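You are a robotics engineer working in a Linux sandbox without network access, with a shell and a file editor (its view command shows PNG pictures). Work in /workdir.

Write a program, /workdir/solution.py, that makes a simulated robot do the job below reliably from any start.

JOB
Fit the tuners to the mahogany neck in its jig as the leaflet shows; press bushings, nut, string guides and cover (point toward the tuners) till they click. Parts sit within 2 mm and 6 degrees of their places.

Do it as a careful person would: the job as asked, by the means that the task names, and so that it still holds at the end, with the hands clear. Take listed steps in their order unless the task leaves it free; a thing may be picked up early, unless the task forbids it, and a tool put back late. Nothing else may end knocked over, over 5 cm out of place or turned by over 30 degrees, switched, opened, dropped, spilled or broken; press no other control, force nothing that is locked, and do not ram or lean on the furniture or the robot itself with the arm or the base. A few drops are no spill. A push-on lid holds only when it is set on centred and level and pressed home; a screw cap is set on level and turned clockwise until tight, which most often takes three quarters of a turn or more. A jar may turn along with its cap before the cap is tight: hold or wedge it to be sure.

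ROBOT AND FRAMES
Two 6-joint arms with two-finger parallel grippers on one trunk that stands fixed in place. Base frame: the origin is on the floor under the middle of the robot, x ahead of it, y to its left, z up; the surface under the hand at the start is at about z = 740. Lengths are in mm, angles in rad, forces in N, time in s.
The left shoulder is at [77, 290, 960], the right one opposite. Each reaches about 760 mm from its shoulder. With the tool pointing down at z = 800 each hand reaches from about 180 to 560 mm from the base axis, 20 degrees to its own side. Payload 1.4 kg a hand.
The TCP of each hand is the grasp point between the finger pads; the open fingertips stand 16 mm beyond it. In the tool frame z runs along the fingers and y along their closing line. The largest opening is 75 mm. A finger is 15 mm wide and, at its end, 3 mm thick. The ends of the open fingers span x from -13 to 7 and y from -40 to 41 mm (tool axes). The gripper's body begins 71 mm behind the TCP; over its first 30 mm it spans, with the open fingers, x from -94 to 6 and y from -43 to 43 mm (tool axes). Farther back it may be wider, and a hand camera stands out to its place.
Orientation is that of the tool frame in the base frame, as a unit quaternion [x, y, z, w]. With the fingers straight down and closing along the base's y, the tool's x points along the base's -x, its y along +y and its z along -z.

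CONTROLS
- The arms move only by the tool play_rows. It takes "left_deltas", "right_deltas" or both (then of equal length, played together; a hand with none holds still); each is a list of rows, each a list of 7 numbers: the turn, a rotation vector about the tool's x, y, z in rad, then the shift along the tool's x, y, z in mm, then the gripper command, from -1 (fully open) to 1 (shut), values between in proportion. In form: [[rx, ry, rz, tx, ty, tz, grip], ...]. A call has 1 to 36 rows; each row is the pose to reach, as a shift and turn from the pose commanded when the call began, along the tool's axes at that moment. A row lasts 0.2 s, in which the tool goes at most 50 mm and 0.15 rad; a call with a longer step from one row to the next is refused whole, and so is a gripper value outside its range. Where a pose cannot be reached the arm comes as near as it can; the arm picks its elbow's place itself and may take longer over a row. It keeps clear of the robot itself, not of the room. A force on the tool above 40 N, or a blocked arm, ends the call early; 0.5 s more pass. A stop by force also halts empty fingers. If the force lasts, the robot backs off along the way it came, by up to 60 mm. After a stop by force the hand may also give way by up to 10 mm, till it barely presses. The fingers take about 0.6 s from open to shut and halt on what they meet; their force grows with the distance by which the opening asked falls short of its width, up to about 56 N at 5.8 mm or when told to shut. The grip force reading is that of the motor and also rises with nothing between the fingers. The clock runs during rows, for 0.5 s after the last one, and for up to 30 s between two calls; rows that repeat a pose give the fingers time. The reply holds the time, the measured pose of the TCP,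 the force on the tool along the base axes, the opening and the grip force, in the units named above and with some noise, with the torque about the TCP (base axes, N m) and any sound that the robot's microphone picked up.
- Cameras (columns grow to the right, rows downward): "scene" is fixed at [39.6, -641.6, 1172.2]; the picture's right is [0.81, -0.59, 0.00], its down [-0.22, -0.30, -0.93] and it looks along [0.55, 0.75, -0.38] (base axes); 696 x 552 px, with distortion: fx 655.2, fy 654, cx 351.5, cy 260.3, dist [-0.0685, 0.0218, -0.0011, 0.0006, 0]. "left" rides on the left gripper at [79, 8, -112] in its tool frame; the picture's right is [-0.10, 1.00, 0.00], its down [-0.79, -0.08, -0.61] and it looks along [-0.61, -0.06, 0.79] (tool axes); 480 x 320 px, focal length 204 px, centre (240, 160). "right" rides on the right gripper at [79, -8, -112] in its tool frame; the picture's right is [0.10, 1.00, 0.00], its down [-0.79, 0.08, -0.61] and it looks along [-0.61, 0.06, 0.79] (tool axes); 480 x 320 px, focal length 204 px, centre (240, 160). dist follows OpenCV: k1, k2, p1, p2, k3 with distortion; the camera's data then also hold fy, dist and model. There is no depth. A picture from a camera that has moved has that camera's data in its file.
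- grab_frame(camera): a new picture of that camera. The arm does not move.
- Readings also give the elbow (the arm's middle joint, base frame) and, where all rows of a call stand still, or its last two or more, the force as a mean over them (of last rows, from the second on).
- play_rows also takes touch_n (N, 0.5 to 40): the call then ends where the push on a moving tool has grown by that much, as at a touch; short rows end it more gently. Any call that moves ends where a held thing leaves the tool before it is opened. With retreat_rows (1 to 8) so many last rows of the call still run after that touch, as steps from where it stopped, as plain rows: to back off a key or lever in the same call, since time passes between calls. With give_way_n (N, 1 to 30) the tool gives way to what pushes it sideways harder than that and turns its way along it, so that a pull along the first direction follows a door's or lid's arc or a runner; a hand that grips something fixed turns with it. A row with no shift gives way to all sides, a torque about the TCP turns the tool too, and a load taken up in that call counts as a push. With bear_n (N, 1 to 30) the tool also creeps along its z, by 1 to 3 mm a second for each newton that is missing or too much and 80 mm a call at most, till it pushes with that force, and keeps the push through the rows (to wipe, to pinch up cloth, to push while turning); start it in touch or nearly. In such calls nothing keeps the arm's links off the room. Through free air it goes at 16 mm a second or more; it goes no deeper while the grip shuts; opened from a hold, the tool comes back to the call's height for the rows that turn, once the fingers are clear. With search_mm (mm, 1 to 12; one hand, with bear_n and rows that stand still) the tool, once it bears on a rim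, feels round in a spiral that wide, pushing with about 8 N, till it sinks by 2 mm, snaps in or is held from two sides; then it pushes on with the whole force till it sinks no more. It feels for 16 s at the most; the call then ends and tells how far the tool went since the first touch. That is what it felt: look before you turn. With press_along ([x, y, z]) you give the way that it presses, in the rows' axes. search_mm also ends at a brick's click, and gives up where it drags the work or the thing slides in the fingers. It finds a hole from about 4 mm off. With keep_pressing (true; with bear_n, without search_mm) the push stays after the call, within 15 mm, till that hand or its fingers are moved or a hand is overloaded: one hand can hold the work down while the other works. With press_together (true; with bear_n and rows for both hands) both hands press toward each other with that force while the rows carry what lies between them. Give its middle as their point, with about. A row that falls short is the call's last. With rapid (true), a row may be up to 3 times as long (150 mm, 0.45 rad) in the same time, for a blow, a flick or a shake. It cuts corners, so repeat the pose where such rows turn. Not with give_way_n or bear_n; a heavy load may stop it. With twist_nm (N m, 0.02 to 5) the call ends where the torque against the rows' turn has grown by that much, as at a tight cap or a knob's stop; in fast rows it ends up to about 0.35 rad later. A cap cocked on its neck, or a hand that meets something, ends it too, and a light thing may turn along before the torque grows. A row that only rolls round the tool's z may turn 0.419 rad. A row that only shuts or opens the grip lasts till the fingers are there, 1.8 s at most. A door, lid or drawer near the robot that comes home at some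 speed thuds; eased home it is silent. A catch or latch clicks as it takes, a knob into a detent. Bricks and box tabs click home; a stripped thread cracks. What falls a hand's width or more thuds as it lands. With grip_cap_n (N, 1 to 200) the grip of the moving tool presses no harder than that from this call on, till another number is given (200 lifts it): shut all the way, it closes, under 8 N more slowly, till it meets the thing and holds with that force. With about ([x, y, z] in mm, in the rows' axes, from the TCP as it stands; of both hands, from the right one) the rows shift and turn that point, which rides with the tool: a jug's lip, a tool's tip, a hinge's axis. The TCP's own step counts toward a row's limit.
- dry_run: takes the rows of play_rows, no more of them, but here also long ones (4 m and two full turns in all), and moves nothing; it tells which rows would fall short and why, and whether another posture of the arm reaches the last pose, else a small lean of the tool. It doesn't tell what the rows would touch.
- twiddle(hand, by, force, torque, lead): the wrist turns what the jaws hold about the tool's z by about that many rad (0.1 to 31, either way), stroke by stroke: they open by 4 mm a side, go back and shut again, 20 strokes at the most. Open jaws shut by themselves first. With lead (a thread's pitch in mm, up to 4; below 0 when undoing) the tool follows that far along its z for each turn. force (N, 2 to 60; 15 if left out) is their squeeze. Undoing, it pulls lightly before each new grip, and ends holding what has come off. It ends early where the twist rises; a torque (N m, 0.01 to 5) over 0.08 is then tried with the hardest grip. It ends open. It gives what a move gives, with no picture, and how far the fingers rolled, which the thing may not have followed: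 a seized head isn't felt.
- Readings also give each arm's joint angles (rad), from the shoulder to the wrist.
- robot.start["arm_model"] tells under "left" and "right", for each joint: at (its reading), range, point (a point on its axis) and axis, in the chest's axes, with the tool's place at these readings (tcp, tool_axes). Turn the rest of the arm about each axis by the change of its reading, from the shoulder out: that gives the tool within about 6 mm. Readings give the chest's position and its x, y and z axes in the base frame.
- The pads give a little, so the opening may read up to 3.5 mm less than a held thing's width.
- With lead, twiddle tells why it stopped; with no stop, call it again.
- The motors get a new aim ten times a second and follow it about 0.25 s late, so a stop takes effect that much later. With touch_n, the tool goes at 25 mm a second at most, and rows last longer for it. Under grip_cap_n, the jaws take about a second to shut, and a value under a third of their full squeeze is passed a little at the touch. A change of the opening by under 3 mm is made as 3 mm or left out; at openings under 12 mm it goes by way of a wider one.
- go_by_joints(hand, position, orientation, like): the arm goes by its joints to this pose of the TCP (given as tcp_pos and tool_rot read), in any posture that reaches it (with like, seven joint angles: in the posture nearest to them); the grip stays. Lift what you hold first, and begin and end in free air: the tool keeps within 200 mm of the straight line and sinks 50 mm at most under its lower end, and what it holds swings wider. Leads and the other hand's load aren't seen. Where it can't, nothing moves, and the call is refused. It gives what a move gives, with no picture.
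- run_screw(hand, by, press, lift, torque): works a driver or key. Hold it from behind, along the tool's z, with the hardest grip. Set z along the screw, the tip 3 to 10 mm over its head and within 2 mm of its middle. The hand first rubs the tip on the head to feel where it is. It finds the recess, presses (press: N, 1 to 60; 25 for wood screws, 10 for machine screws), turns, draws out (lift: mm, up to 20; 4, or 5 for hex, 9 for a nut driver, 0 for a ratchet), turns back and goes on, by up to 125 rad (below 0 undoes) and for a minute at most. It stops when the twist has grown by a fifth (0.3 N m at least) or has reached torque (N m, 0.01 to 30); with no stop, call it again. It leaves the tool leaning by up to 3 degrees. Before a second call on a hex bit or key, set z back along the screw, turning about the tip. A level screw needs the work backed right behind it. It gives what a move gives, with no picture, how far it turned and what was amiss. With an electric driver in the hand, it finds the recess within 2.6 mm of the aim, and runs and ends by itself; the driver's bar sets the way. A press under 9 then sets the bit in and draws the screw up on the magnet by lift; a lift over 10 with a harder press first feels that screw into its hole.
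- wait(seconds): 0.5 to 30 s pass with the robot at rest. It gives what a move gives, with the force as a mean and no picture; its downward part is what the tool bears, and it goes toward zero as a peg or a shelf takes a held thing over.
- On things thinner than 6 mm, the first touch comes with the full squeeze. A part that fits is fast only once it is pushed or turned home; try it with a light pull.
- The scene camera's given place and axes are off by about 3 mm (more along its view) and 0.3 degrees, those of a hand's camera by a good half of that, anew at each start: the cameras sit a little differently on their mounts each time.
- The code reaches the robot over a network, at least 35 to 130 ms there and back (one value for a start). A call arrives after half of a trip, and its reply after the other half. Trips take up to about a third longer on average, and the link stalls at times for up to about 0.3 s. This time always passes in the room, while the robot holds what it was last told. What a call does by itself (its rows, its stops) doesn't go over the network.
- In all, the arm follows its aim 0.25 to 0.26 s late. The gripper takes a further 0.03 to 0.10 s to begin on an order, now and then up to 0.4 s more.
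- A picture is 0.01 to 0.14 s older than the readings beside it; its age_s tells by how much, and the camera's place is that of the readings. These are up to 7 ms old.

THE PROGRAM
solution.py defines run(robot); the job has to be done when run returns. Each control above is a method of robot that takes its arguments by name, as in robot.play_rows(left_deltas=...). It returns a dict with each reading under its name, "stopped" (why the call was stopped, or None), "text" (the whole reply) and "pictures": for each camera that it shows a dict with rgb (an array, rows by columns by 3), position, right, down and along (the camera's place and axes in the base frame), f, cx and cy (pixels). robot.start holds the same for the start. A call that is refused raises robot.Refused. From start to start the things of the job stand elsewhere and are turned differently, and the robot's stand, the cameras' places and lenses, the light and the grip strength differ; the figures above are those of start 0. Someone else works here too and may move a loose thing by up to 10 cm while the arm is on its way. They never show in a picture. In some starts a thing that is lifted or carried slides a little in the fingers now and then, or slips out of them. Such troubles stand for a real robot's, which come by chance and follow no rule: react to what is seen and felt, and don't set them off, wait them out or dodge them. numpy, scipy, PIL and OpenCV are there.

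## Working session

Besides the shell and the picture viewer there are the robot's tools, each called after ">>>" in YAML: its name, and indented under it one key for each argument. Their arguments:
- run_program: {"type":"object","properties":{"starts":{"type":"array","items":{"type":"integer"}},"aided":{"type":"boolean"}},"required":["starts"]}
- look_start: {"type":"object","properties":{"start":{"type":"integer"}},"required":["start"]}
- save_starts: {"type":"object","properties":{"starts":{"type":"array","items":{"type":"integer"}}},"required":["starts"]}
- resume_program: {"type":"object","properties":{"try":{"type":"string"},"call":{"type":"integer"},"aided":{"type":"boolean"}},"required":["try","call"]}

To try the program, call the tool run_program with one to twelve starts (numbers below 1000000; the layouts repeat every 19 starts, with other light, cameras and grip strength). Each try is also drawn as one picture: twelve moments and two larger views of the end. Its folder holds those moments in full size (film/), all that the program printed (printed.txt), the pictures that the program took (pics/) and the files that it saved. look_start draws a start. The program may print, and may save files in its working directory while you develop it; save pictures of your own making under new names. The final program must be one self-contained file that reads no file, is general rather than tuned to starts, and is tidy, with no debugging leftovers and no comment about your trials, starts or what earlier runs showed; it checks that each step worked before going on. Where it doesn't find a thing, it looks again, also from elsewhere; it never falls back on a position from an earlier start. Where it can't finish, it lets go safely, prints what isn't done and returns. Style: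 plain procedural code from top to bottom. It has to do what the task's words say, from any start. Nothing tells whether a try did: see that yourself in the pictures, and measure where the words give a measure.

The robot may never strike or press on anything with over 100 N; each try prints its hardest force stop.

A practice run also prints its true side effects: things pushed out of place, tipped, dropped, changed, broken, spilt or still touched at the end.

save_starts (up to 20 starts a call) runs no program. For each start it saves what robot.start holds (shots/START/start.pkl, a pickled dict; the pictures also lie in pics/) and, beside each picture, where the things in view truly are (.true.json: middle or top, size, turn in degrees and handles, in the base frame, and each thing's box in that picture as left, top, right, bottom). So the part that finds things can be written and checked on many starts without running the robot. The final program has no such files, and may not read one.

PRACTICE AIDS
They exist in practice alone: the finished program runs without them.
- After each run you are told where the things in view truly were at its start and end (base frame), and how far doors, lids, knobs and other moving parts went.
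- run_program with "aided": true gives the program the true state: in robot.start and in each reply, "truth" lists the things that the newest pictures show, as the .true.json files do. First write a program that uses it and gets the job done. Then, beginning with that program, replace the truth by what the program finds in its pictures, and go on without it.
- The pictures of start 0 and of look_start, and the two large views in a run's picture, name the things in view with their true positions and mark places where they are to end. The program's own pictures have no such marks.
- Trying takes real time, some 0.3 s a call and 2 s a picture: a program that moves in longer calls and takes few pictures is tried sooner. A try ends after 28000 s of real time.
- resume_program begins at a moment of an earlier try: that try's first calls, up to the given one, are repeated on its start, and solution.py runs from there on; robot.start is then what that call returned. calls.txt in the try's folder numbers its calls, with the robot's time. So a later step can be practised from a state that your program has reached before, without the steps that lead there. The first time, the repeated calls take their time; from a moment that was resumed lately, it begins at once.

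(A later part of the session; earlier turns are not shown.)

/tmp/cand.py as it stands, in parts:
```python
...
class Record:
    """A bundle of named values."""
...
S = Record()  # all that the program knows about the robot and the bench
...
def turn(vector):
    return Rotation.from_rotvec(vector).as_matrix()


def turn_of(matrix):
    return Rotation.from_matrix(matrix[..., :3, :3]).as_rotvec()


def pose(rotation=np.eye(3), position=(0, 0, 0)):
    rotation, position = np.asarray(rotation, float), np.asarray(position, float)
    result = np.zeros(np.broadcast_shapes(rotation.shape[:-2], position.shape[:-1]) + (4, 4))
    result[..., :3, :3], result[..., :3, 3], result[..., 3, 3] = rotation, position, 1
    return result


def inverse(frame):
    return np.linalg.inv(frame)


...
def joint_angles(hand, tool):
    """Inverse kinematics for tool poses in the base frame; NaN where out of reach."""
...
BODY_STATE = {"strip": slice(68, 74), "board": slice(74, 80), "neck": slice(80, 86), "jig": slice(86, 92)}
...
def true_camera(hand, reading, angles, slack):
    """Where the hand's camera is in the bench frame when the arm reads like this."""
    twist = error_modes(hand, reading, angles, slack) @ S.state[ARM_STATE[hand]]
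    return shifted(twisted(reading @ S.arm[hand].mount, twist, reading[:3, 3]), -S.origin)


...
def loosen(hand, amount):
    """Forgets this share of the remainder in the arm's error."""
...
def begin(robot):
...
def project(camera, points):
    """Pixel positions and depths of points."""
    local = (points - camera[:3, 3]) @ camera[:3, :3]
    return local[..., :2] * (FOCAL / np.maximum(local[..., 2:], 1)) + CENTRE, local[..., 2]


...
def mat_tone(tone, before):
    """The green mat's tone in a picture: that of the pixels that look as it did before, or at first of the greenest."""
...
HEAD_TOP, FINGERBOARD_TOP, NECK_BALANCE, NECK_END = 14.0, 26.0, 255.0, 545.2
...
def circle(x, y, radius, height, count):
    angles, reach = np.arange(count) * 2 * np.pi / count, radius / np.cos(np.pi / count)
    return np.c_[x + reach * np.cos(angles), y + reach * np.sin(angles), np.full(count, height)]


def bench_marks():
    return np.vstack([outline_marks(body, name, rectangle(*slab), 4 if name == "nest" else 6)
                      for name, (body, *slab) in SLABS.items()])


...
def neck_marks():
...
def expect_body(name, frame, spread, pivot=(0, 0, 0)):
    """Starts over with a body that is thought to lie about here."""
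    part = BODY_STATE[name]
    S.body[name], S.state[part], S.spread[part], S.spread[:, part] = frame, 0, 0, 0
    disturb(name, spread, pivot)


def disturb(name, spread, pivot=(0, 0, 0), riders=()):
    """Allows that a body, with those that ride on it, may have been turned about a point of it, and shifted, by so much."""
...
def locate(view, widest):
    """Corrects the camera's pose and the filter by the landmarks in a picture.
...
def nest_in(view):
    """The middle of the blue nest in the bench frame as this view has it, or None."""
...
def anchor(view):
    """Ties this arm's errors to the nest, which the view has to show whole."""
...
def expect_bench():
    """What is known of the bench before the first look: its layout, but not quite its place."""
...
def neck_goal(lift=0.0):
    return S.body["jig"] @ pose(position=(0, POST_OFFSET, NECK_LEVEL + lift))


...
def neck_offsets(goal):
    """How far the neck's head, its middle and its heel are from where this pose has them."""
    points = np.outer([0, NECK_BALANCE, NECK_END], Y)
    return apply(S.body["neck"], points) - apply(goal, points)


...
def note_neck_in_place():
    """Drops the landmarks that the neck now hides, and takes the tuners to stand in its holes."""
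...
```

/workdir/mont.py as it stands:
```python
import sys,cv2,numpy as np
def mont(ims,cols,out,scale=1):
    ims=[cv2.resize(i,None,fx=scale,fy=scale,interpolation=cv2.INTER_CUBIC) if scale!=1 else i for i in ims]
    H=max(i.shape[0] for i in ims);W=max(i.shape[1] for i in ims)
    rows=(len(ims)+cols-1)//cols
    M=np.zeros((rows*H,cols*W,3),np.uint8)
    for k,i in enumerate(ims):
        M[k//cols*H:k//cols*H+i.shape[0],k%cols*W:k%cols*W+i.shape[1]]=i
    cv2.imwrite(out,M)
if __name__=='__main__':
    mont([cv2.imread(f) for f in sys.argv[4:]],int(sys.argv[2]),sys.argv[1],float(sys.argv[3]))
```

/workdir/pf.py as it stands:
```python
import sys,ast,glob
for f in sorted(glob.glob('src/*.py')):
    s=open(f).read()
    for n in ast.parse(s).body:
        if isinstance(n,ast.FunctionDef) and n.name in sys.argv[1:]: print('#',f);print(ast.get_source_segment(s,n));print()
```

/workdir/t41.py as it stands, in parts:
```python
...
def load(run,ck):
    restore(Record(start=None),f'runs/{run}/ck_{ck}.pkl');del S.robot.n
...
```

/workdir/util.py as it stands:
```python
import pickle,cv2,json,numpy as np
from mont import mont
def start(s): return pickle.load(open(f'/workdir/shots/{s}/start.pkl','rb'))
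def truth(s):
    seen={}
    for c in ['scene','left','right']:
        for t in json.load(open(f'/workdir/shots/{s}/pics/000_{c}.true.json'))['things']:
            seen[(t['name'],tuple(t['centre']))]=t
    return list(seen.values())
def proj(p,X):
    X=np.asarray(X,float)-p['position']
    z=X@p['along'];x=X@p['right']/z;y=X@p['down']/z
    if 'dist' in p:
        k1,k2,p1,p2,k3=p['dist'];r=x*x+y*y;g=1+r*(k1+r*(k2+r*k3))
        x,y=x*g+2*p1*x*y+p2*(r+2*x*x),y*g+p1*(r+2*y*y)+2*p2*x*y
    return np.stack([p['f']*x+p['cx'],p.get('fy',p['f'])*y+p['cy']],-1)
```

```bash
cd /workdir && python pf.py begin snap read_camera match_marks locate look expect_body disturb expect_bench true_camera take_readings; grep -n "BODY_STATE =" -A6 src/*.py | head -30; ls runs/106_start1013/pics | tail -16; cat runs/106_start1013/pics/2086_right.json
```

```text
# src/a_base.py
def true_camera(hand, reading, angles, slack):
    """Where the hand's camera is in the bench frame when the arm reads like this."""
    twist = error_modes(hand, reading, angles, slack) @ S.state[ARM_STATE[hand]]
    return shifted(twisted(reading @ S.arm[hand].mount, twist, reading[:3, 3]), -S.origin)

# src/a_base.py
def take_readings(reply):
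    for hand, arm in S.arm.items():
        angles = np.array(reply[hand + "_joint angles"])[JOINTS]
        change = angles - arm.angles
        arm.slack = np.clip(arm.slack + np.where(abs(change) > 0.0015, change, 0) / 0.003, -1, 1)
        if abs(change).max() > 0.0015:
            loosen(hand, 1 - 0.93 * np.exp(-length(change) / 0.3))
        arm.angles = angles
        arm.reading = pose(Rotation.from_quat(reply[hand + "_tool_rot"]).as_matrix(), reply[hand + "_tcp_pos"])
        arm.width = reply[hand + "_grip_width"]
        arm.force = np.array(reply[hand + "_ft_force"])

# src/a_base.py
def begin(robot):
    S.robot, S.arm, S.active, S.origin = robot, {}, None, np.array([440.0, -70, 0])
    S.done, S.clicks, S.missed_at, S.searches, S.neck_searches, S.setbacks = 0, 0, None, 0, 0, 0
    S.shapes, S.neck_known = part_shapes(), False
    S.grips = part_grips()
    forget()
    for hand in HANDS:
        side = SIDE[hand]
        along, right = np.array([-0.609, -0.061 * side, 0.791]), np.array([-0.0998 * side, 0.995, 0])
        mount = pose(turn(turn_of(np.c_[right, np.cross(along, right), along])), [79, 8 * side, -112])
        S.arm[hand] = Record(model=robot.start["arm_model"][hand], mount=mount, tool_in_camera=inverse(mount),
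                             angles=np.array(robot.start[hand + "_joint angles"])[JOINTS], slack=np.zeros(6),
                             load=0.0, grip=-1.0, held=None, mat=None, gaps=np.zeros((6, 8)), refused=[])
    take_readings(robot.start)
    for hand in HANDS:
        relax(hand)

# src/b_views.py
def read_camera(arm, picture):
    """Brings the tool's reading up to date by the camera's, less what the two usually differ by in tool and base axes."""
    given = pose(turn(turn_of(np.c_[picture["right"], picture["down"], picture["along"]])), picture["position"])
    basis, gap = np.c_[arm.reading[:3, :3], np.eye(3)], twist_between(arm.reading @ arm.mount, given)
    arm.gaps = 0.97 * arm.gaps + basis.T @ np.c_[basis, gap[:3], gap[3:]]
    usual = basis @ np.linalg.solve(arm.gaps[:, :6] + 0.2 * np.eye(6), arm.gaps[:, 6:])
    arm.reading = twisted(given, -usual.T.ravel()) @ inverse(arm.mount)

# src/b_views.py
def snap(hand):
    """A picture from a hand's camera, with colours as log ratios against the green mat."""
    arm, picture = S.arm[hand], call("grab_frame", camera=hand)["pictures"][hand]
    read_camera(arm, picture)
    rgb = picture["rgb"].astype(np.float32)
    logs = np.log(rgb + 2)
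    tone = np.dstack([logs[..., 0] - logs[..., 1], logs[..., 2] - logs[..., 1], logs[..., 1]])
    arm.mat = mat_tone(tone, arm.mat)
    camera = true_camera(hand, arm.reading, arm.angles, arm.slack)
    return Record(hand=hand, rgb=rgb, tone=tone - arm.mat, mat=arm.mat, mask=robot_mask(hand, camera), camera=camera,
                  matches=0, neck_matches=0)

# src/c_bench.py
def expect_body(name, frame, spread, pivot=(0, 0, 0)):
    """Starts over with a body that is thought to lie about here."""
    part = BODY_STATE[name]
    S.body[name], S.state[part], S.spread[part], S.spread[:, part] = frame, 0, 0, 0
    disturb(name, spread, pivot)

# src/c_bench.py
def disturb(name, spread, pivot=(0, 0, 0), riders=()):
    """Allows that a body, with those that ride on it, may have been turned about a point of it, and shifted, by so much."""
    modes, centre = np.zeros((STATE_SIZE, 6)), (S.body[name] @ np.r_[pivot, 1])[:3]
    for each in (name, *riders):
        modes[BODY_STATE[each]] = np.eye(6)
        modes[BODY_STATE[each]][3:, :3] = np.cross(centre - S.body[each][:3, 3], np.eye(3)).T
    S.spread += modes * np.square(spread) @ modes.T

# src/c_bench.py
def match_marks(view, camera, points, tangents, marks, reach):
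    """Seeks each landmark across its edge; gives its error in pixels and whether it was found."""
    pixels, normals, _, _ = edge_geometry(camera, points, tangents)
    steps = np.arange(-np.ceil(reach.max()) - 3, np.ceil(reach.max()) + 3.1, 0.5)
    line = pixels[:, None] + normals[:, None] * steps[:, None]
    channel = np.sum(sample(view.rgb, line) * marks[:, None, 6:9], -1)
    tone = np.roll(sample(view.tone, line), 3, 1)
    fall = np.roll(channel, 2, 1) - np.roll(channel, -2, 1)
    good = np.all((tone > marks[:, None, 9:12]) & (tone < marks[:, None, 12:15]), -1) & (fall > 10)
    inner, outer = np.roll(channel, 3, 1), np.roll(channel, -4, 1)
    good &= (inner - outer > 0.2 * np.maximum(abs(inner), abs(outer))) & (abs(steps) <= reach[:, None])
    good &= sample(view.mask, line, cv2.INTER_NEAREST) == 0
    error, merit = best_peaks(fall, good * fall * np.exp(-(steps / reach[:, None]) ** 2), steps)
    return error, merit > 0

# src/c_bench.py
def locate(view, widest):
    """Corrects the camera's pose and the filter by the landmarks in a picture.

    The landmarks that are surest come first; as they pin the pose down, the others come in reach.
    """
    arm, names = S.arm[view.hand], list(BODY_STATE)
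    modes = np.zeros((30, STATE_SIZE))
    modes[:6, ARM_STATE[view.hand]] = error_modes(view.hand, arm.reading, arm.angles, arm.slack)
    modes[6:, 68:] = np.eye(24)
    prior = inverse(modes @ S.spread @ modes.T + 1e-12 * np.eye(30))
    start = true_camera(view.hand, arm.reading, arm.angles, arm.slack)
    hub = (start @ inverse(arm.mount))[:3, 3]
    twists, normal, marks = np.zeros(30), prior, S.marks
    owner = marks[:, 16].astype(int)
    for stage in range(8):
        camera = twisted(start, twists[:6], hub)
        frames = np.array([twisted(S.body[name], twists[6 + 6 * k:12 + 6 * k]) for k, name in enumerate(names)])[owner]
        points = np.einsum("nij,nj->ni", frames[:, :3, :3], marks[:, :3]) + frames[:, :3, 3]
        tangents = np.einsum("nij,nj->ni", frames[:, :3, :3], marks[:, 3:6])
        pixels, _, gain, depth = edge_geometry(camera, points, tangents)
        slopes = np.zeros((len(marks), 30))
        slopes[:, :6] = -np.c_[np.cross(points - hub, gain), gain]
        for k in range(4):
            slopes[:, 6 + 6 * k:12 + 6 * k] = np.c_[np.cross(points - frames[:, :3, 3], gain), gain] * (owner == k)[:, None]
        doubt = np.sqrt(np.sum(slopes @ inverse(normal) * slopes, 1))
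        seen = (depth > 30) & (depth < 480) & np.all((pixels > 3) & (pixels < (476, 316)), 1) & (doubt < widest)
        outward = np.cross(tangents, Z)
        seen &= (np.sum(gain * outward, 1) > 0.25) & (sample(view.mask, pixels, cv2.INTER_NEAREST) == 0)
        seen &= (marks[:, 15] == 0) | (np.sum(outward * (points - camera[:3, 3]), 1) > 0)
        if seen.sum() < 8:
            return view
        reach = np.maximum(3 * doubt[seen], max(5 - stage / 2, 2))
        error, found = match_marks(view, camera, points[seen], tangents[seen], marks[seen], reach)
        slopes, error, scale = slopes[seen][found], error[found], np.maximum(reach[found] / 6, 0.3)
        step = np.zeros(30)
        for _ in range(4):
            weight = (0.02 if stage < 4 else 0.15) / (scale**2 + (error - slopes @ step) ** 2)
            normal = prior + slopes.T * weight @ slopes
            step = np.linalg.solve(normal, slopes.T @ (weight * error) - prior @ twists)
        twists += step
        if stage >= 4 and reach.max() < 4 and abs(slopes @ step).max(initial=0) < 0.3:
            break
    matched = owner[seen][found][abs(error - slopes @ step) < 0.7]
    view.matches, view.neck_matches = len(matched), np.sum(matched == names.index("neck"))
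    if view.matches < 25:
        return view
    spreading = S.spread @ modes.T @ prior
    S.state += spreading @ twists
    S.spread -= spreading @ (inverse(prior) - inverse(normal)) @ spreading.T
    S.spread = (S.spread + S.spread.T) / 2
    for name in names:
        S.body[name], S.state[BODY_STATE[name]] = twisted(S.body[name], S.state[BODY_STATE[name]]), 0
    view.camera = true_camera(view.hand, arm.reading, arm.angles, arm.slack)
    return view

# src/c_bench.py
def look(hand, widest=9.0):
    """Takes a picture and places it by the landmarks whose doubt is less than so many pixels."""
    return locate(snap(hand), widest)

# src/c_bench.py
def expect_bench():
    """What is known of the bench before the first look: its layout, but not quite its place."""
    S.marks = bench_marks()
    expect_body("strip", pose(position=(-129.5, 187.5, 0)), [1e-5, 1e-5, 0.02, 7, 7, 0.01])
    expect_body("board", pose(position=(0, -187, 0)), [1e-5, 1e-5, 0.05, 8, 8, 0.01])
    expect_body("neck", pose(position=(132, 0, 0)), [1e-5] * 6)
    expect_body("jig", np.eye(4), [1e-5] * 6)
    for both in FEET.T:
        S.spread[np.ix_(both, both)] += 20.0**2

src/a_base.py:137:BODY_STATE = {"strip": slice(68, 74), "board": slice(74, 80), "neck": slice(80, 86), "jig": slice(86, 92)}
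src/a_base.py-138-FEET = np.array([[25, 26], [59, 60]])  # where the state holds each arm's shift along x and y
src/a_base.py-139-STATE_SIZE = 92
src/a_base.py-140-
src/a_base.py-141-
src/a_base.py-142-def error_modes(hand, reading, angles, slack):
src/a_base.py-143-    """How each of the arm's errors turns and shifts the tool, as twists about the read TCP."""
917_right.json
917_right.png
930_right.json
930_right.png
944_right.json
944_right.png
950_right.json
950_right.png
956_right.json
956_right.png
983_right.json
983_right.png
988_right.json
988_right.png
995_left.json
995_left.png
{"position": [384.0, -123.3, 916.3], "right": [-0.5403, 0.8415, 0.0005], "down": [0.4659, 0.2987, 0.833], "along": [0.7007, 0.4503, -0.5534], "f": 204.0, "cx": 240.0, "cy": 160.0, "age_s": 0.023}
```

```bash
cd /workdir && python pf.py find_nest survey anchor centre_origin measure_fingers forget loosen; ls runs/106_start1013/pics | grep png | sort -n | head -12 | tr '\n' ' ';  ls runs/106_start1013/pics | grep png | sort -n | tail -22 | tr '\n' ' '; ls runs/106_start1013/pics | grep -c png
```

```text
# src/a_base.py
def loosen(hand, amount):
    """Forgets this share of the remainder in the arm's error."""
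    part = slice(ARM_STATE[hand].stop - 6, ARM_STATE[hand].stop)
    keep = np.sqrt(max(1 - amount, 0))
    S.state[part] *= keep
    S.spread[part] *= keep
    S.spread[:, part] *= keep
    S.spread[part, part] += np.diag(amount * REMAINDER**2)

# src/a_base.py
def forget():
    """Starts the filter afresh."""
    S.state, S.body = np.r_[ARM_MEAN, ARM_MEAN, np.zeros(24)], {}
    S.spread = np.diag(np.r_[ARM_SPREAD, ARM_SPREAD, np.ones(24)] ** 2)

# src/c_bench.py
def anchor(view):
    """Ties this arm's errors to the nest, which the view has to show whole."""
    arm, middle = S.arm[view.hand], nest_in(view)
    if middle is None:
        raise Setback("the nest isn't in view")
    modes = np.zeros((6, STATE_SIZE))
    modes[:, ARM_STATE[view.hand]] = error_modes(view.hand, arm.reading, arm.angles, arm.slack)
    lever = middle + 762 * Z - (view.camera @ inverse(arm.mount))[:3, 3]
    sight = middle + 762 * Z - view.camera[:3, 3]
    slopes = (np.eye(3) - np.outer(sight / sight[2], Z))[:2] @ np.c_[np.cross(np.eye(3), lever).T, np.eye(3)] @ modes
    gain = S.spread @ slopes.T @ inverse(slopes @ S.spread @ slopes.T + 9 * np.eye(2))
    S.state -= gain @ middle[:2]
    S.spread -= gain @ slopes @ S.spread
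    return locate(view, 9.0)

# src/c_bench.py
def centre_origin():
    """Moves the bench's place in the base frame by what the errors of both arms' feet have in common."""
    common = S.state[FEET].mean(0)
    S.origin, S.state[FEET] = S.origin - np.r_[common, 0], S.state[FEET] - common

# src/f_survey.py
def find_nest(hand, first):
    """Looks for the nest, centres the camera on it and ties the arm to the bench."""
    for guess in ((0, 0), (0, 0), (-100, -100), (-100, 100), (100, 100), (100, -100)):
        target = np.r_[guess, 762.0]
        for _ in range(4):
            travel(hand, viewpoint(hand, target, 290, steepness=15 * DEG)[0], np.inf)
            view = snap(hand)
            middle = nest_in(view)
            if middle is None or length(middle[:2] - target[:2]) < 35:
                break
            target[:2] = middle[:2]
        if middle is None:
            continue
        if first:
            S.origin = S.origin + middle
            view.camera = shifted(view.camera, -middle)
        saved = S.state.copy(), S.spread.copy(), dict(S.body)
        if nest_sides_found(anchor(view)) == 4 and view.matches > max(100 - 20 * S.setbacks, 50):
            return view
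        S.state, S.spread, S.body = saved
    raise Setback("the nest wasn't found")

# src/f_survey.py
def measure_fingers(hand):
    """Sees the fingers against the bench at three openings."""
    shots = []
    for width in (75, 45, 20):
        set_fingers(hand, width)
        shots.append((snap(hand), S.arm[hand].width))
    fit_fingers(hand, shots)

# src/f_survey.py
def survey():
    """Ties both arms to the bench, and finds the neck and the loose parts."""
    S.parts, S.cradle, S.neck_known, views = [], None, False, []
    forget()
    expect_bench()
    for hand in ("right", "left"):
        views.append(find_nest(hand, hand == "right"))
        measure_fingers(hand)
        views += [view_of(hand, (x, y, 750), 210) for x, y in SURVEY[hand]]
    centre_origin()
    views = [view for view in views if view.matches > 40]
    find_neck(views, top_scores, pose(position=(135, -5, 764)), (60, 60, 1), (0.002, 0.005, 0.1))
    S.cradle, S.neck_known, S.marks = S.body["neck"], True, np.vstack([bench_marks(), neck_marks()])
    map_ground()
    for area in BENCH_AREAS:
        S.parts += find_parts(views, area, S.parts)
    note("survey", views=views, found=S.parts)

000_left.png 000_right.png 000_scene.png 004_right.png 006_right.png 008_right.png 011_right.png 013_right.png 016_right.png 021_right.png 026_right.png 030_right.png 1877_left.png 1883_left.png 1892_left.png 1907_left.png 1913_left.png 1923_left.png 1926_left.png 1930_right.png 1935_right.png 1942_left.png 1947_left.png 1952_left.png 1961_left.png 1977_left.png 2005_left.png 2034_left.png 2039_left.png 2045_left.png 2070_left.png 2075_left.png 2080_left.png 2086_right.png 304
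```

```bash
cd /workdir && cat > n14.py <<'E'
# offline: neck offset at the end of an unaided run, from its own pictures. n14.py RUN originx originy
import sys,glob,json,os,pickle;from lib import *
from PIL import Image
run=sys.argv[1]
class Fake:
    start=pickle.load(open('shots/6/start.pkl','rb'))
    def grab_frame(s,camera): return s.reply
begin(Fake());S.origin=np.array([float(sys.argv[2]),float(sys.argv[3]),0]);expect_bench()
fs=sorted([f for f in glob.glob(f'runs/{run}/pics/*.png') if 'scene' not in f and '/000_' not in f],key=lambda f:int(os.path.basename(f).split('_')[0]))
def shot(f):
    hand='left' if 'left' in f else 'right';arm=S.arm[hand];p=json.load(open(f[:-3]+'json'))
    given=pose(turn(turn_of(np.c_[p['right'],p['down'],p['along']])),p['position'])
    arm.reading=given@inverse(arm.mount);a=joint_angles(hand,arm.reading);loosen(hand,0.9);arm.angles=a;arm.width=75
    rgb=np.array(Image.open(f).convert('RGB')).astype(np.float32);logs=np.log(rgb+2)
    tone=np.dstack([logs[...,0]-logs[...,1],logs[...,2]-logs[...,1],logs[...,1]]);arm.mat=mat_tone(tone,arm.mat)
    cam=true_camera(hand,arm.reading,arm.angles,arm.slack)
    return Record(hand=hand,rgb=rgb,tone=tone-arm.mat,mat=arm.mat,mask=np.zeros((320,480),np.uint8),camera=cam,matches=0,neck_matches=0)
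done=set()
for f in fs[:60]:
    v=shot(f)
    if v.hand not in done:
        if nest_in(v) is None: continue
        anchor(v);done.add(v.hand)
    else: locate(v,9.)
print(done,v.matches)
S.marks=np.vstack([bench_marks(),neck_marks()]);S.parts=[];note_neck_in_place()
disturb('jig',[0,0,0.004,1.5,1.5,0],240*Y)
expect_body('neck',neck_goal(),[0.003,0.02,0.005,1.5,1.5,1],NECK_BALANCE*Y)
for k,f in enumerate(fs[-int(sys.argv[4]):]):
    v=locate(shot(f),9.)
    if k%4==0 or f in fs[-5:]:print(os.path.basename(f),v.matches,v.neck_matches,neck_offsets(neck_goal()).round(1).tolist(),S.body['jig'][:2,3].round(1))
E
python n14.py 106_start1013 492.5 -17 24; python n14.py 106_start1017 443 -17 12 | tail -2
```

```text
{'left', 'right'} 220
1858_left.png 107 34 [[-1.6, -1.4, -0.1], [-2.2, -1.4, -0.2], [-2.8, -1.4, -0.2]] [ 2.5 -0. ]
1892_left.png 70 46 [[-0.8, -1.0, 0.7], [-1.3, -1.0, 0.3], [-1.9, -1.0, -0.2]] [ 3.3 -0.4]
1926_left.png 193 191 [[-2.1, -0.6, 0.2], [-1.5, -0.7, 0.1], [-0.7, -0.7, 0.0]] [ 3.  -0.6]
1947_left.png 188 68 [[-1.2, -0.7, 0.2], [-1.1, -0.7, 0.2], [-1.0, -0.7, 0.2]] [ 2.8 -0.3]
2005_left.png 170 26 [[-1.5, -0.7, 0.5], [-1.1, -0.7, 0.5], [-0.6, -0.7, 0.4]] [ 3.4 -0.2]
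2045_left.png 97 54 [[-1.6, -0.7, 0.5], [-1.1, -0.7, 0.5], [-0.5, -0.7, 0.5]] [ 3.4 -0.2]
2070_left.png 83 44 [[-1.6, -0.7, 0.5], [-1.1, -0.7, 0.5], [-0.6, -0.7, 0.5]] [ 3.4 -0.2]
2075_left.png 192 172 [[-1.6, -0.7, 0.5], [-1.1, -0.8, 0.5], [-0.6, -0.8, 0.5]] [ 3.3 -0.2]
2080_left.png 178 175 [[-1.6, -0.7, 0.5], [-1.1, -0.7, 0.5], [-0.6, -0.7, 0.5]] [ 3.3 -0.3]
2086_right.png 159 90 [[-1.4, -0.8, 0.4], [-1.0, -0.8, 0.4], [-0.5, -0.8, 0.5]] [ 3.2 -0.2]
1760_left.png 151 148 [[1.0, 0.5, -0.3], [0.7, 0.5, 0.2], [0.4, 0.5, 0.6]] [ 1.3 -0.5]
1766_right.png 281 81 [[1.0, 0.1, -0.2], [0.8, 0.1, 0.2], [0.5, 0.1, 0.6]] [ 1.4 -0. ]
```

```bash
cd /workdir && cat > solution.py <<'E'
import numpy as np
from scipy.spatial.transform import Rotation as R
def run(robot):
    def show(r):
        print([(t['name'][:12],t['centre'],t.get('yaw')) for t in r.get('truth',[])])
    mount=np.array([79,8,-112.]);along=np.array([-0.609,-0.061,0.791])
    for k,(y,h) in enumerate(((470,990),(220,990),(10,990))):
        ok=False
        for yaw in (0,-30,30,-60,60,-90,90):
            for pitch in (-37,-25,-12,0,37):
                rot=R.from_rotvec([0,0,np.radians(yaw)]).as_matrix()@R.from_rotvec([0,-np.radians(pitch),0]).as_matrix()@np.diag([-1.,1,-1])
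                if (rot@along)[2]>-0.88: continue
                pos=np.array([492,y,h])-rot@mount
                if pos[2]<850: pos[2]=850
                try:
                    robot.go_by_joints(hand='left',position=pos.tolist(),orientation=R.from_matrix(rot).as_quat().tolist());ok=True
                except robot.Refused as e: continue
                break
            if ok:break
        robot.wait(seconds=1.5)
        r=robot.grab_frame(camera='left');print(y,ok,yaw,pitch,np.round(r['pictures']['left']['position']),np.round(r['pictures']['left']['along'],2))
        show(r)
E
```

```text
(no output)
```

>>> resume_program:
  try: "106_start1013"
  call: 2018
  aided: true

```text
start 1013: the program ran to its end; ended at 2445 s after 50 calls; force stops 0; side effects: none; picture: runs/107_start1013/film.png
truly, at the start (base frame, mm): mahogany neck middle [637.0, 226.0, 777.0], turned -88.0 degrees; bass side tuner middle [367.0, -136.0, 767.0], turned -55.0 degrees; bass side tuner middle [428.0, -150.0, 767.0], turned -5.0 degrees; bass side tuner middle [655.0, -163.0, 758.0], turned 1.0 degrees; treble side tuner middle [420.0, -268.0, 767.0], turned -87.0 degrees; treble side tuner middle [494.0, -230.0, 767.0], turned 107.0 degrees; treble side tuner middle [577.0, -268.0, 767.0], turned -101.0 degrees; tuner bushing middle [362.0, 175.0, 753.0], turned -90.0 degrees; tuner bushing middle [362.0, 127.0, 753.0], turned -90.0 degrees; tuner bushing middle [392.0, 245.0, 746.0], turned 68.0 degrees; tuner bushing middle [330.0, 45.0, 746.0], turned 157.0 degrees; tuner bushing middle [352.0, 96.0, 753.0], turned 174.0 degrees; tuner bushing middle [380.0, 42.0, 753.0], turned -178.0 degrees; bone nut middle [326.0, 418.0, 745.0],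 turned 178.0 degrees; truss rod cover middle [395.0, 320.0, 749.0], turned -7.0 degrees; string guide middle [397.0, 157.0, 744.0], turned -73.0 degrees
truly, at the end (base frame, mm): mahogany neck middle [494.0, 221.0, 783.0], turned -90.0 degrees; bass side tuner middle [529.0, -19.0, 777.0], turned -90.0 degrees; bass side tuner middle [529.0, -59.0, 777.0], turned -90.0 degrees; bass side tuner middle [529.0, 21.0, 777.0], turned -90.0 degrees; treble side tuner middle [457.0, -19.0, 777.0], turned 90.0 degrees; treble side tuner middle [457.0, -60.0, 777.0], turned 90.0 degrees; treble side tuner middle [457.0, 21.0, 777.0], turned 90.0 degrees; tuner bushing middle [514.0, 24.0, 783.0], turned 90.0 degrees; tuner bushing middle [472.0, -16.0, 783.0], turned -150.0 degrees; tuner bushing middle [472.0, 24.0, 783.0], turned 18.0 degrees; tuner bushing middle [472.0, -56.0, 783.0], turned -74.0 degrees; tuner bushing middle [514.0, -16.0, 783.0], turned 120.0 degrees; tuner bushing middle [514.0, -56.0, 783.0], turned 120.0 degrees; bone nut middle [494.0, 87.0, 795.0], turned 89.0 degrees; truss rod cover middle [493.0, 57.0, 783.0], turned -90.0 degrees; string guide middle [474.0, 54.0, 786.0], turned 57.0 degrees
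470 True -60 -37 [491. 469. 998.] [-0.03 -0.04 -1.  ]
[('mahogany nec', [494.0, 221.0, 783.0], -90.0), ('bass side tu', [529.0, -19.0, 777.0], -90.0), ('bass side tu', [529.0, -59.0, 777.0], -90.0), ('bass side tu', [529.0, 21.0, 777.0], -90.0), ('treble side ', [457.0, -19.0, 777.0], 90.0), ('treble side ', [457.0, -60.0, 777.0], 90.0), ('treble side ', [457.0, 21.0, 777.0], 90.0), ('tuner bushin', [514.0, 24.0, 783.0], 90.0), ('tuner bushin', [472.0, -16.0, 783.0], -150.0), ('tuner bushin', [472.0, 24.0, 783.0], 18.0), ('tuner bushin', [472.0, -56.0, 783.0], -74.0), ('tuner bushin', [514.0, -16.0, 783.0], 120.0), ('tuner bushin', [514.0, -56.0, 783.0], 120.0), ('bone nut', [494.0, 87.0, 795.0], 89.0), ('truss rod co', [493.0, 57.0, 783.0], -90.0), ('string guide', [474.0, 54.0, 786.0], 57.0)]
220 True 60 -12 [490. 222. 980.] [ 0.25  0.35 -0.9 ]
[('mahogany nec', [494.0, 221.0, 783.0], -90.0), ('bass side tu', [529.0, -19.0, 777.0], -90.0), ('bass side tu', [529.0, -59.0, 777.0], -90.0), ('bass side tu', [529.0, 21.0, 777.0], -90.0), ('treble side ', [457.0, -19.0, 777.0], 90.0), ('treble side ', [457.0, -60.0, 777.0], 90.0), ('treble side ', [457.0, 21.0, 777.0], 90.0), ('tuner bushin', [514.0, 24.0, 783.0], 90.0), ('tuner bushin', [472.0, -16.0, 783.0], -150.0), ('tuner bushin', [472.0, 24.0, 783.0], 18.0), ('tuner bushin', [472.0, -56.0, 783.0], -74.0), ('tuner bushin', [514.0, -16.0, 783.0], 120.0), ('tuner bushin', [514.0, -56.0, 783.0], 120.0), ('bone nut', [494.0, 87.0, 795.0], 89.0), ('truss rod co', [493.0, 57.0, 783.0], -90.0), ('string guide', [474.0, 54.0, 786.0], 57.0)]
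10 True 90 -37 [491.  11. 979.] [ 0.04  0.02 -1.  ]
[('mahogany nec', [494.0, 221.0, 783.0], -90.0), ('bass side tu', [529.0, -19.0, 777.0], -90.0), ('bass side tu', [529.0, -59.0, 777.0], -90.0), ('bass side tu', [529.0, 21.0, 777.0], -90.0), ('treble side ', [457.0, -19.0, 777.0], 90.0), ('treble side ', [457.0, -60.0, 777.0], 90.0), ('treble side ', [457.0, 21.0, 777.0], 90.0), ('tuner bushin', [514.0, 24.0, 783.0], 90.0), ('tuner bushin', [472.0, -16.0, 783.0], -150.0), ('tuner bushin', [472.0, 24.0, 783.0], 18.0), ('tuner bushin', [472.0, -56.0, 783.0], -74.0), ('tuner bushin', [514.0, -16.0, 783.0], 120.0), ('tuner bushin', [514.0, -56.0, 783.0], 120.0), ('bone nut', [494.0, 87.0, 795.0], 89.0), ('truss rod co', [493.0, 57.0, 783.0], -90.0), ('string guide', [474.0, 54.0, 786.0], 57.0)]
```

```bash
cd /workdir && cp cand_106.py solution.py; ls runs/107*/pics
```

```text
2101_left.json
2101_left.png
2118_left.json
2118_left.png
2139_left.json
2139_left.png
```

```bash
cd /workdir && cat > n15.py <<'E'
import json,numpy as np,cv2
from lib import *
from PIL import Image
import pickle
class Fake: start=pickle.load(open('shots/6/start.pkl','rb'))
begin(Fake());S.origin=np.array([492.,-17,0]);expect_bench()
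S.marks=np.vstack([bench_marks(),neck_marks()]);S.parts=[];note_neck_in_place()
names=list(BODY_STATE)
expect_body('neck',neck_goal(),[0.003,0.02,0.005,1.5,1.5,.5],NECK_BALANCE*Y)
ims=[]
for f in ('2139','2118','2101','2139','2118','2101'):
    f=f'runs/107_start1013/pics/{f}_left.png';hand='left';arm=S.arm[hand];p=json.load(open(f[:-3]+'json'))
    given=pose(turn(turn_of(np.c_[p['right'],p['down'],p['along']])),p['position'])
    arm.reading=given@inverse(arm.mount);arm.angles=joint_angles(hand,arm.reading);loosen(hand,0.9)
    rgb=np.array(Image.open(f).convert('RGB')).astype(np.float32);logs=np.log(rgb+2)
    tone=np.dstack([logs[...,0]-logs[...,1],logs[...,2]-logs[...,1],logs[...,1]]);arm.mat=mat_tone(tone,arm.mat)
    v=Record(hand=hand,rgb=rgb,tone=tone-arm.mat,mat=arm.mat,mask=np.zeros((320,480),np.uint8),camera=true_camera(hand,arm.reading,arm.angles,arm.slack),matches=0,neck_matches=0)
    locate(v,40.);print(f,v.matches,v.neck_matches,neck_offsets(neck_goal()).round(1).tolist(),S.body['strip'][:2,3].round(1))
    im=cv2.resize(cv2.imread(f),None,fx=2,fy=2,interpolation=cv2.INTER_CUBIC)
    own=S.marks[:,16].astype(int);fr=np.array([S.body[n] for n in names])[own]
    pts=np.einsum('nij,nj->ni',fr[:,:3,:3],S.marks[:,:3])+fr[:,:3,3]
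    px,d=project(v.camera,pts)
    for q,dd,o in zip(px,d,own):
        if dd>20 and abs(q).max()<1000: cv2.circle(im,tuple(int(x) for x in (q*2+0.5)),1,[(255,255,0),(255,0,0),(0,255,255),(255,0,255)][o],-1)
    ims.append(im)
cv2.imwrite('v/a.png',np.vstack([np.hstack(ims[3:5]),np.hstack([ims[5],ims[5]*0])]))
E
python n15.py
```

```text
runs/107_start1013/pics/2139_left.png 187 0 [[-0.3, -0.1, -0.0], [-0.2, -0.1, -0.0], [-0.1, -0.1, 0.0]] [-136.1  189.1]
runs/107_start1013/pics/2118_left.png 405 249 [[1.0, -0.2, 0.3], [1.6, -0.2, 0.2], [2.4, -0.2, 0.2]] [-136.3  188.8]
runs/107_start1013/pics/2101_left.png 235 92 [[0.8, 0.1, 0.3], [1.6, 0.1, 0.2], [2.5, 0.1, 0.1]] [-136.3  188.8]
runs/107_start1013/pics/2139_left.png 190 0 [[0.9, 0.1, 0.3], [1.6, 0.1, 0.2], [2.5, 0.1, 0.1]] [-136.3  188.9]
runs/107_start1013/pics/2118_left.png 409 253 [[1.0, 0.1, 0.5], [1.7, 0.1, 0.3], [2.5, 0.1, 0.1]] [-136.3  188.9]
runs/107_start1013/pics/2101_left.png 241 92 [[0.9, -0.0, 0.4], [1.7, -0.0, 0.3], [2.7, -0.0, 0.3]] [-136.3  188.8]
```

View /workdir/v/a.png

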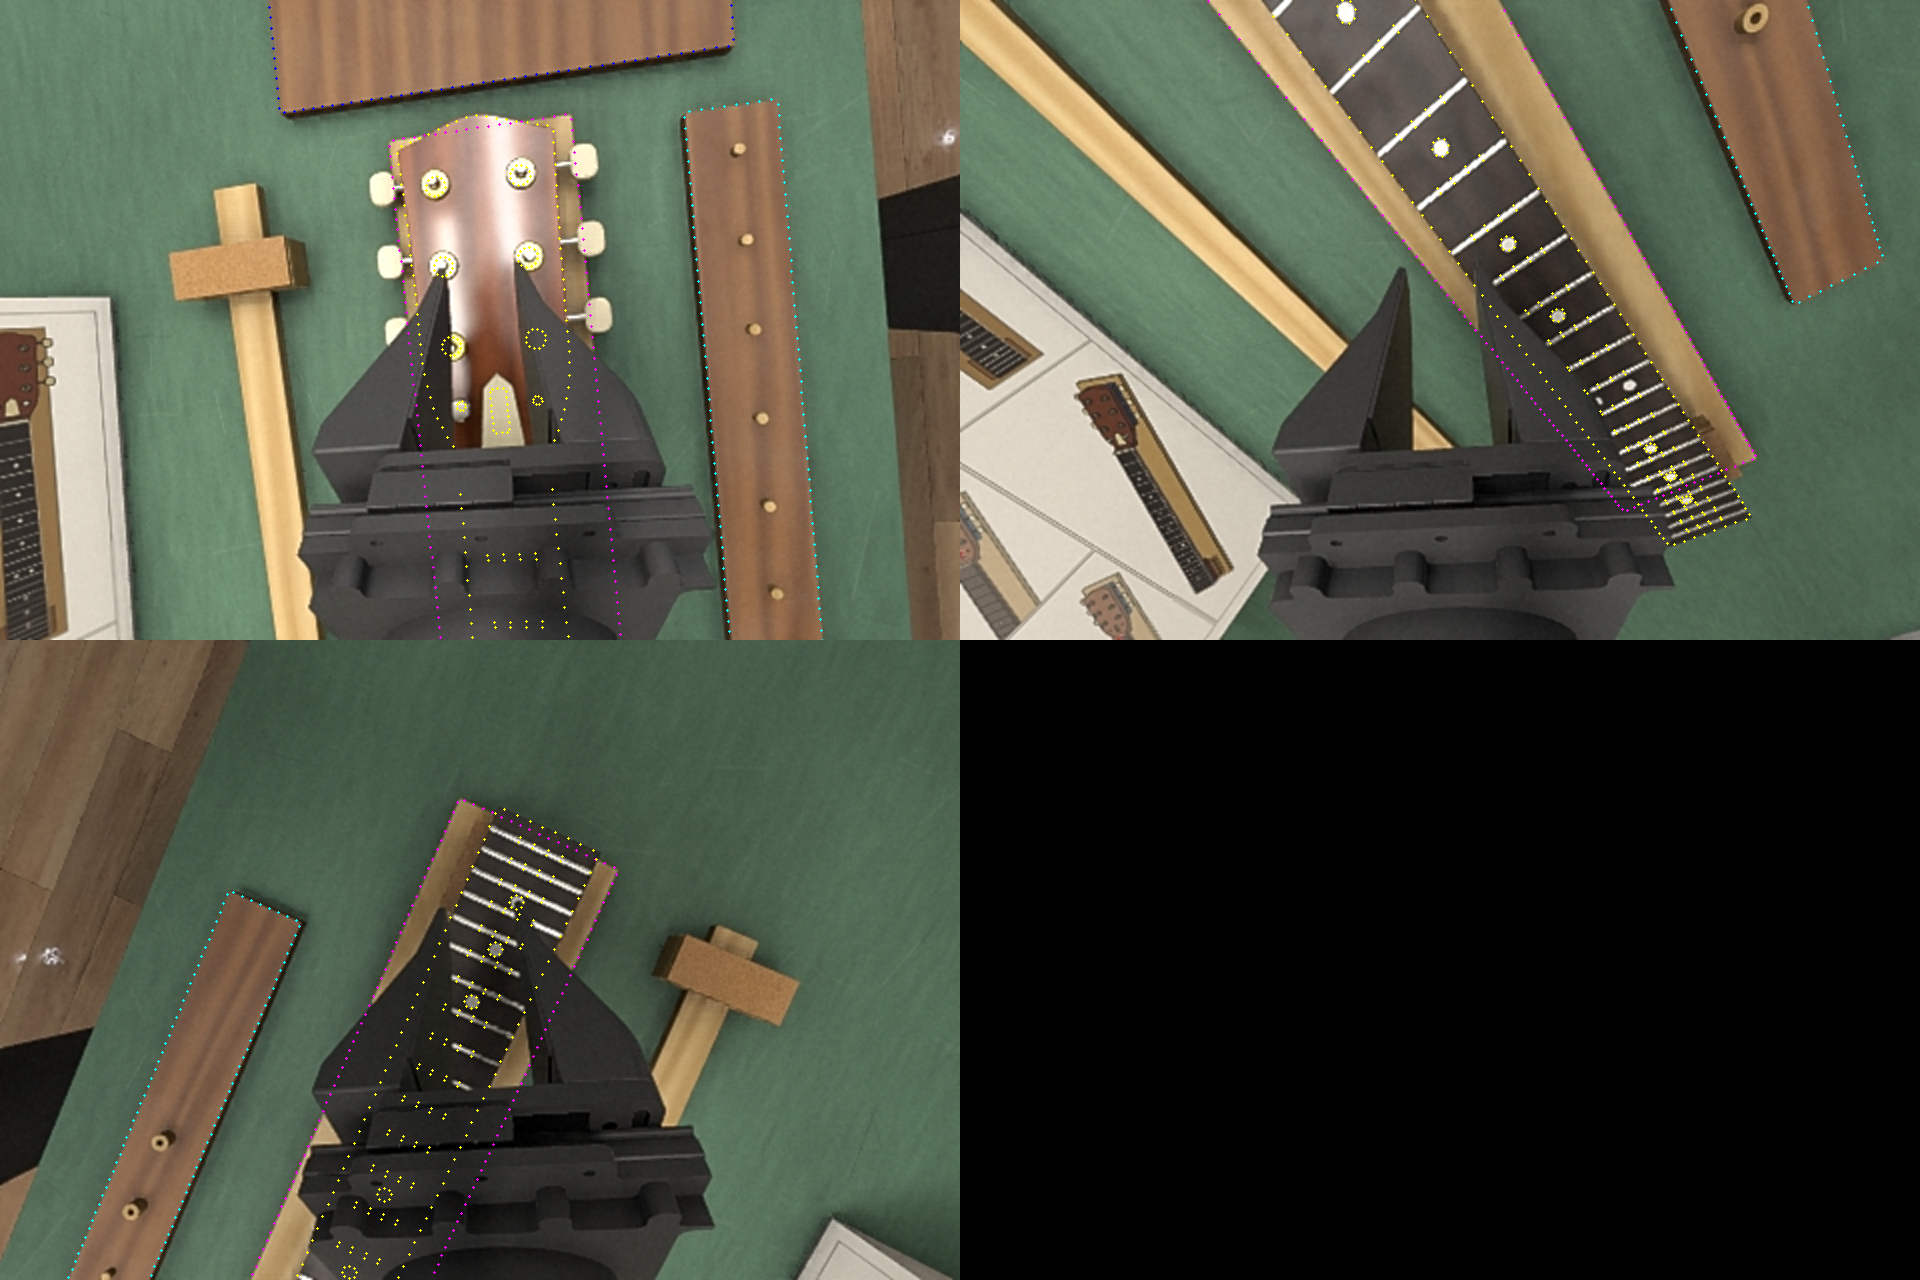

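```bash
cd /workdir && cat >> n14.py <<'E'
names=list(BODY_STATE);ims=[]
print('strip',S.body['strip'][:2,3].round(1),'board',S.body['board'][:2,3].round(1))
for f in [fs[-int(sys.argv[4])]]+fs[-3:]:
    v=locate(shot(f),9.)
    im=cv2.resize(cv2.imread(f),None,fx=2,fy=2,interpolation=cv2.INTER_CUBIC)
    own=S.marks[:,16].astype(int);fr=np.array([S.body[n] for n in names])[own]
    pts=np.einsum('nij,nj->ni',fr[:,:3,:3],S.marks[:,:3])+fr[:,:3,3]
    px,d=project(v.camera,pts)
    for q,dd,o in zip(px,d,own):
        if dd>20 and abs(q).max()<1000: cv2.circle(im,tuple(int(x) for x in (q*2+0.5)),1,[(255,255,0),(255,0,0),(0,255,255),(255,0,255)][o],-1)
    ims.append(im)
cv2.imwrite('v/a.png',np.vstack([np.hstack(ims[:2]),np.hstack(ims[2:])]))
E
python n14.py 106_start1013 492.5 -17 24 | tail -2; python pf.py bench_marks rectangle outline_marks overview
```

```text
2086_right.png 159 90 [[-1.4, -0.8, 0.4], [-1.0, -0.8, 0.4], [-0.5, -0.8, 0.5]] [ 3.2 -0.2]
strip [-130.4  187.9] board [ -11.7 -178.9]
# src/c_bench.py
def outline_marks(body, surface, corners, spacing, closed=True):
    """Landmarks along a level outline that has the surface on its left, seen from above."""
    corners, rows = np.array(corners, float), []
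    for start, end in zip(corners, np.roll(corners, -1, 0) if closed else corners[1:]):
        count = max(round(length(end - start) / spacing), 1)
        for share in (np.arange(count) + 0.5) / count:
            rows.append(np.r_[start + share * (end - start), unit(end - start), SURFACES[surface],
                              list(BODY_STATE).index(body)])
    return np.array(rows)

# src/c_bench.py
def rectangle(x, y, wide, long, height):
    return [[x + i * wide, y + j * long, height] for i, j in ((-1, -1), (1, -1), (1, 1), (-1, 1))]

# src/c_bench.py
def bench_marks():
    return np.vstack([outline_marks(body, name, rectangle(*slab), 4 if name == "nest" else 6)
                      for name, (body, *slab) in SLABS.items()])

# src/f_survey.py
def overview(targets, distance, widest=9.0):
    """Pictures of these places on the bench, each by the hand that gets there most easily."""
    costs = [{hand: viewpoint(hand, np.r_[target, 750.0], distance)[1] + 0.004 * length(target + S.origin[:2] - [200, 300 * SIDE[hand]])
              for hand in HANDS} for target in targets]
    views = []
    for hand in sorted(HANDS, key=lambda each: each != S.active):
        for target, cost in zip(targets, costs):
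            tool = viewpoint(hand, np.r_[target, 750.0], distance)[0]
            if hand == min(cost, key=cost.get) and cost[hand] < np.inf and can_reach(hand, [tool]):
                travel(hand, tool, np.inf)
                views.append(look(hand, widest))
    return views
```

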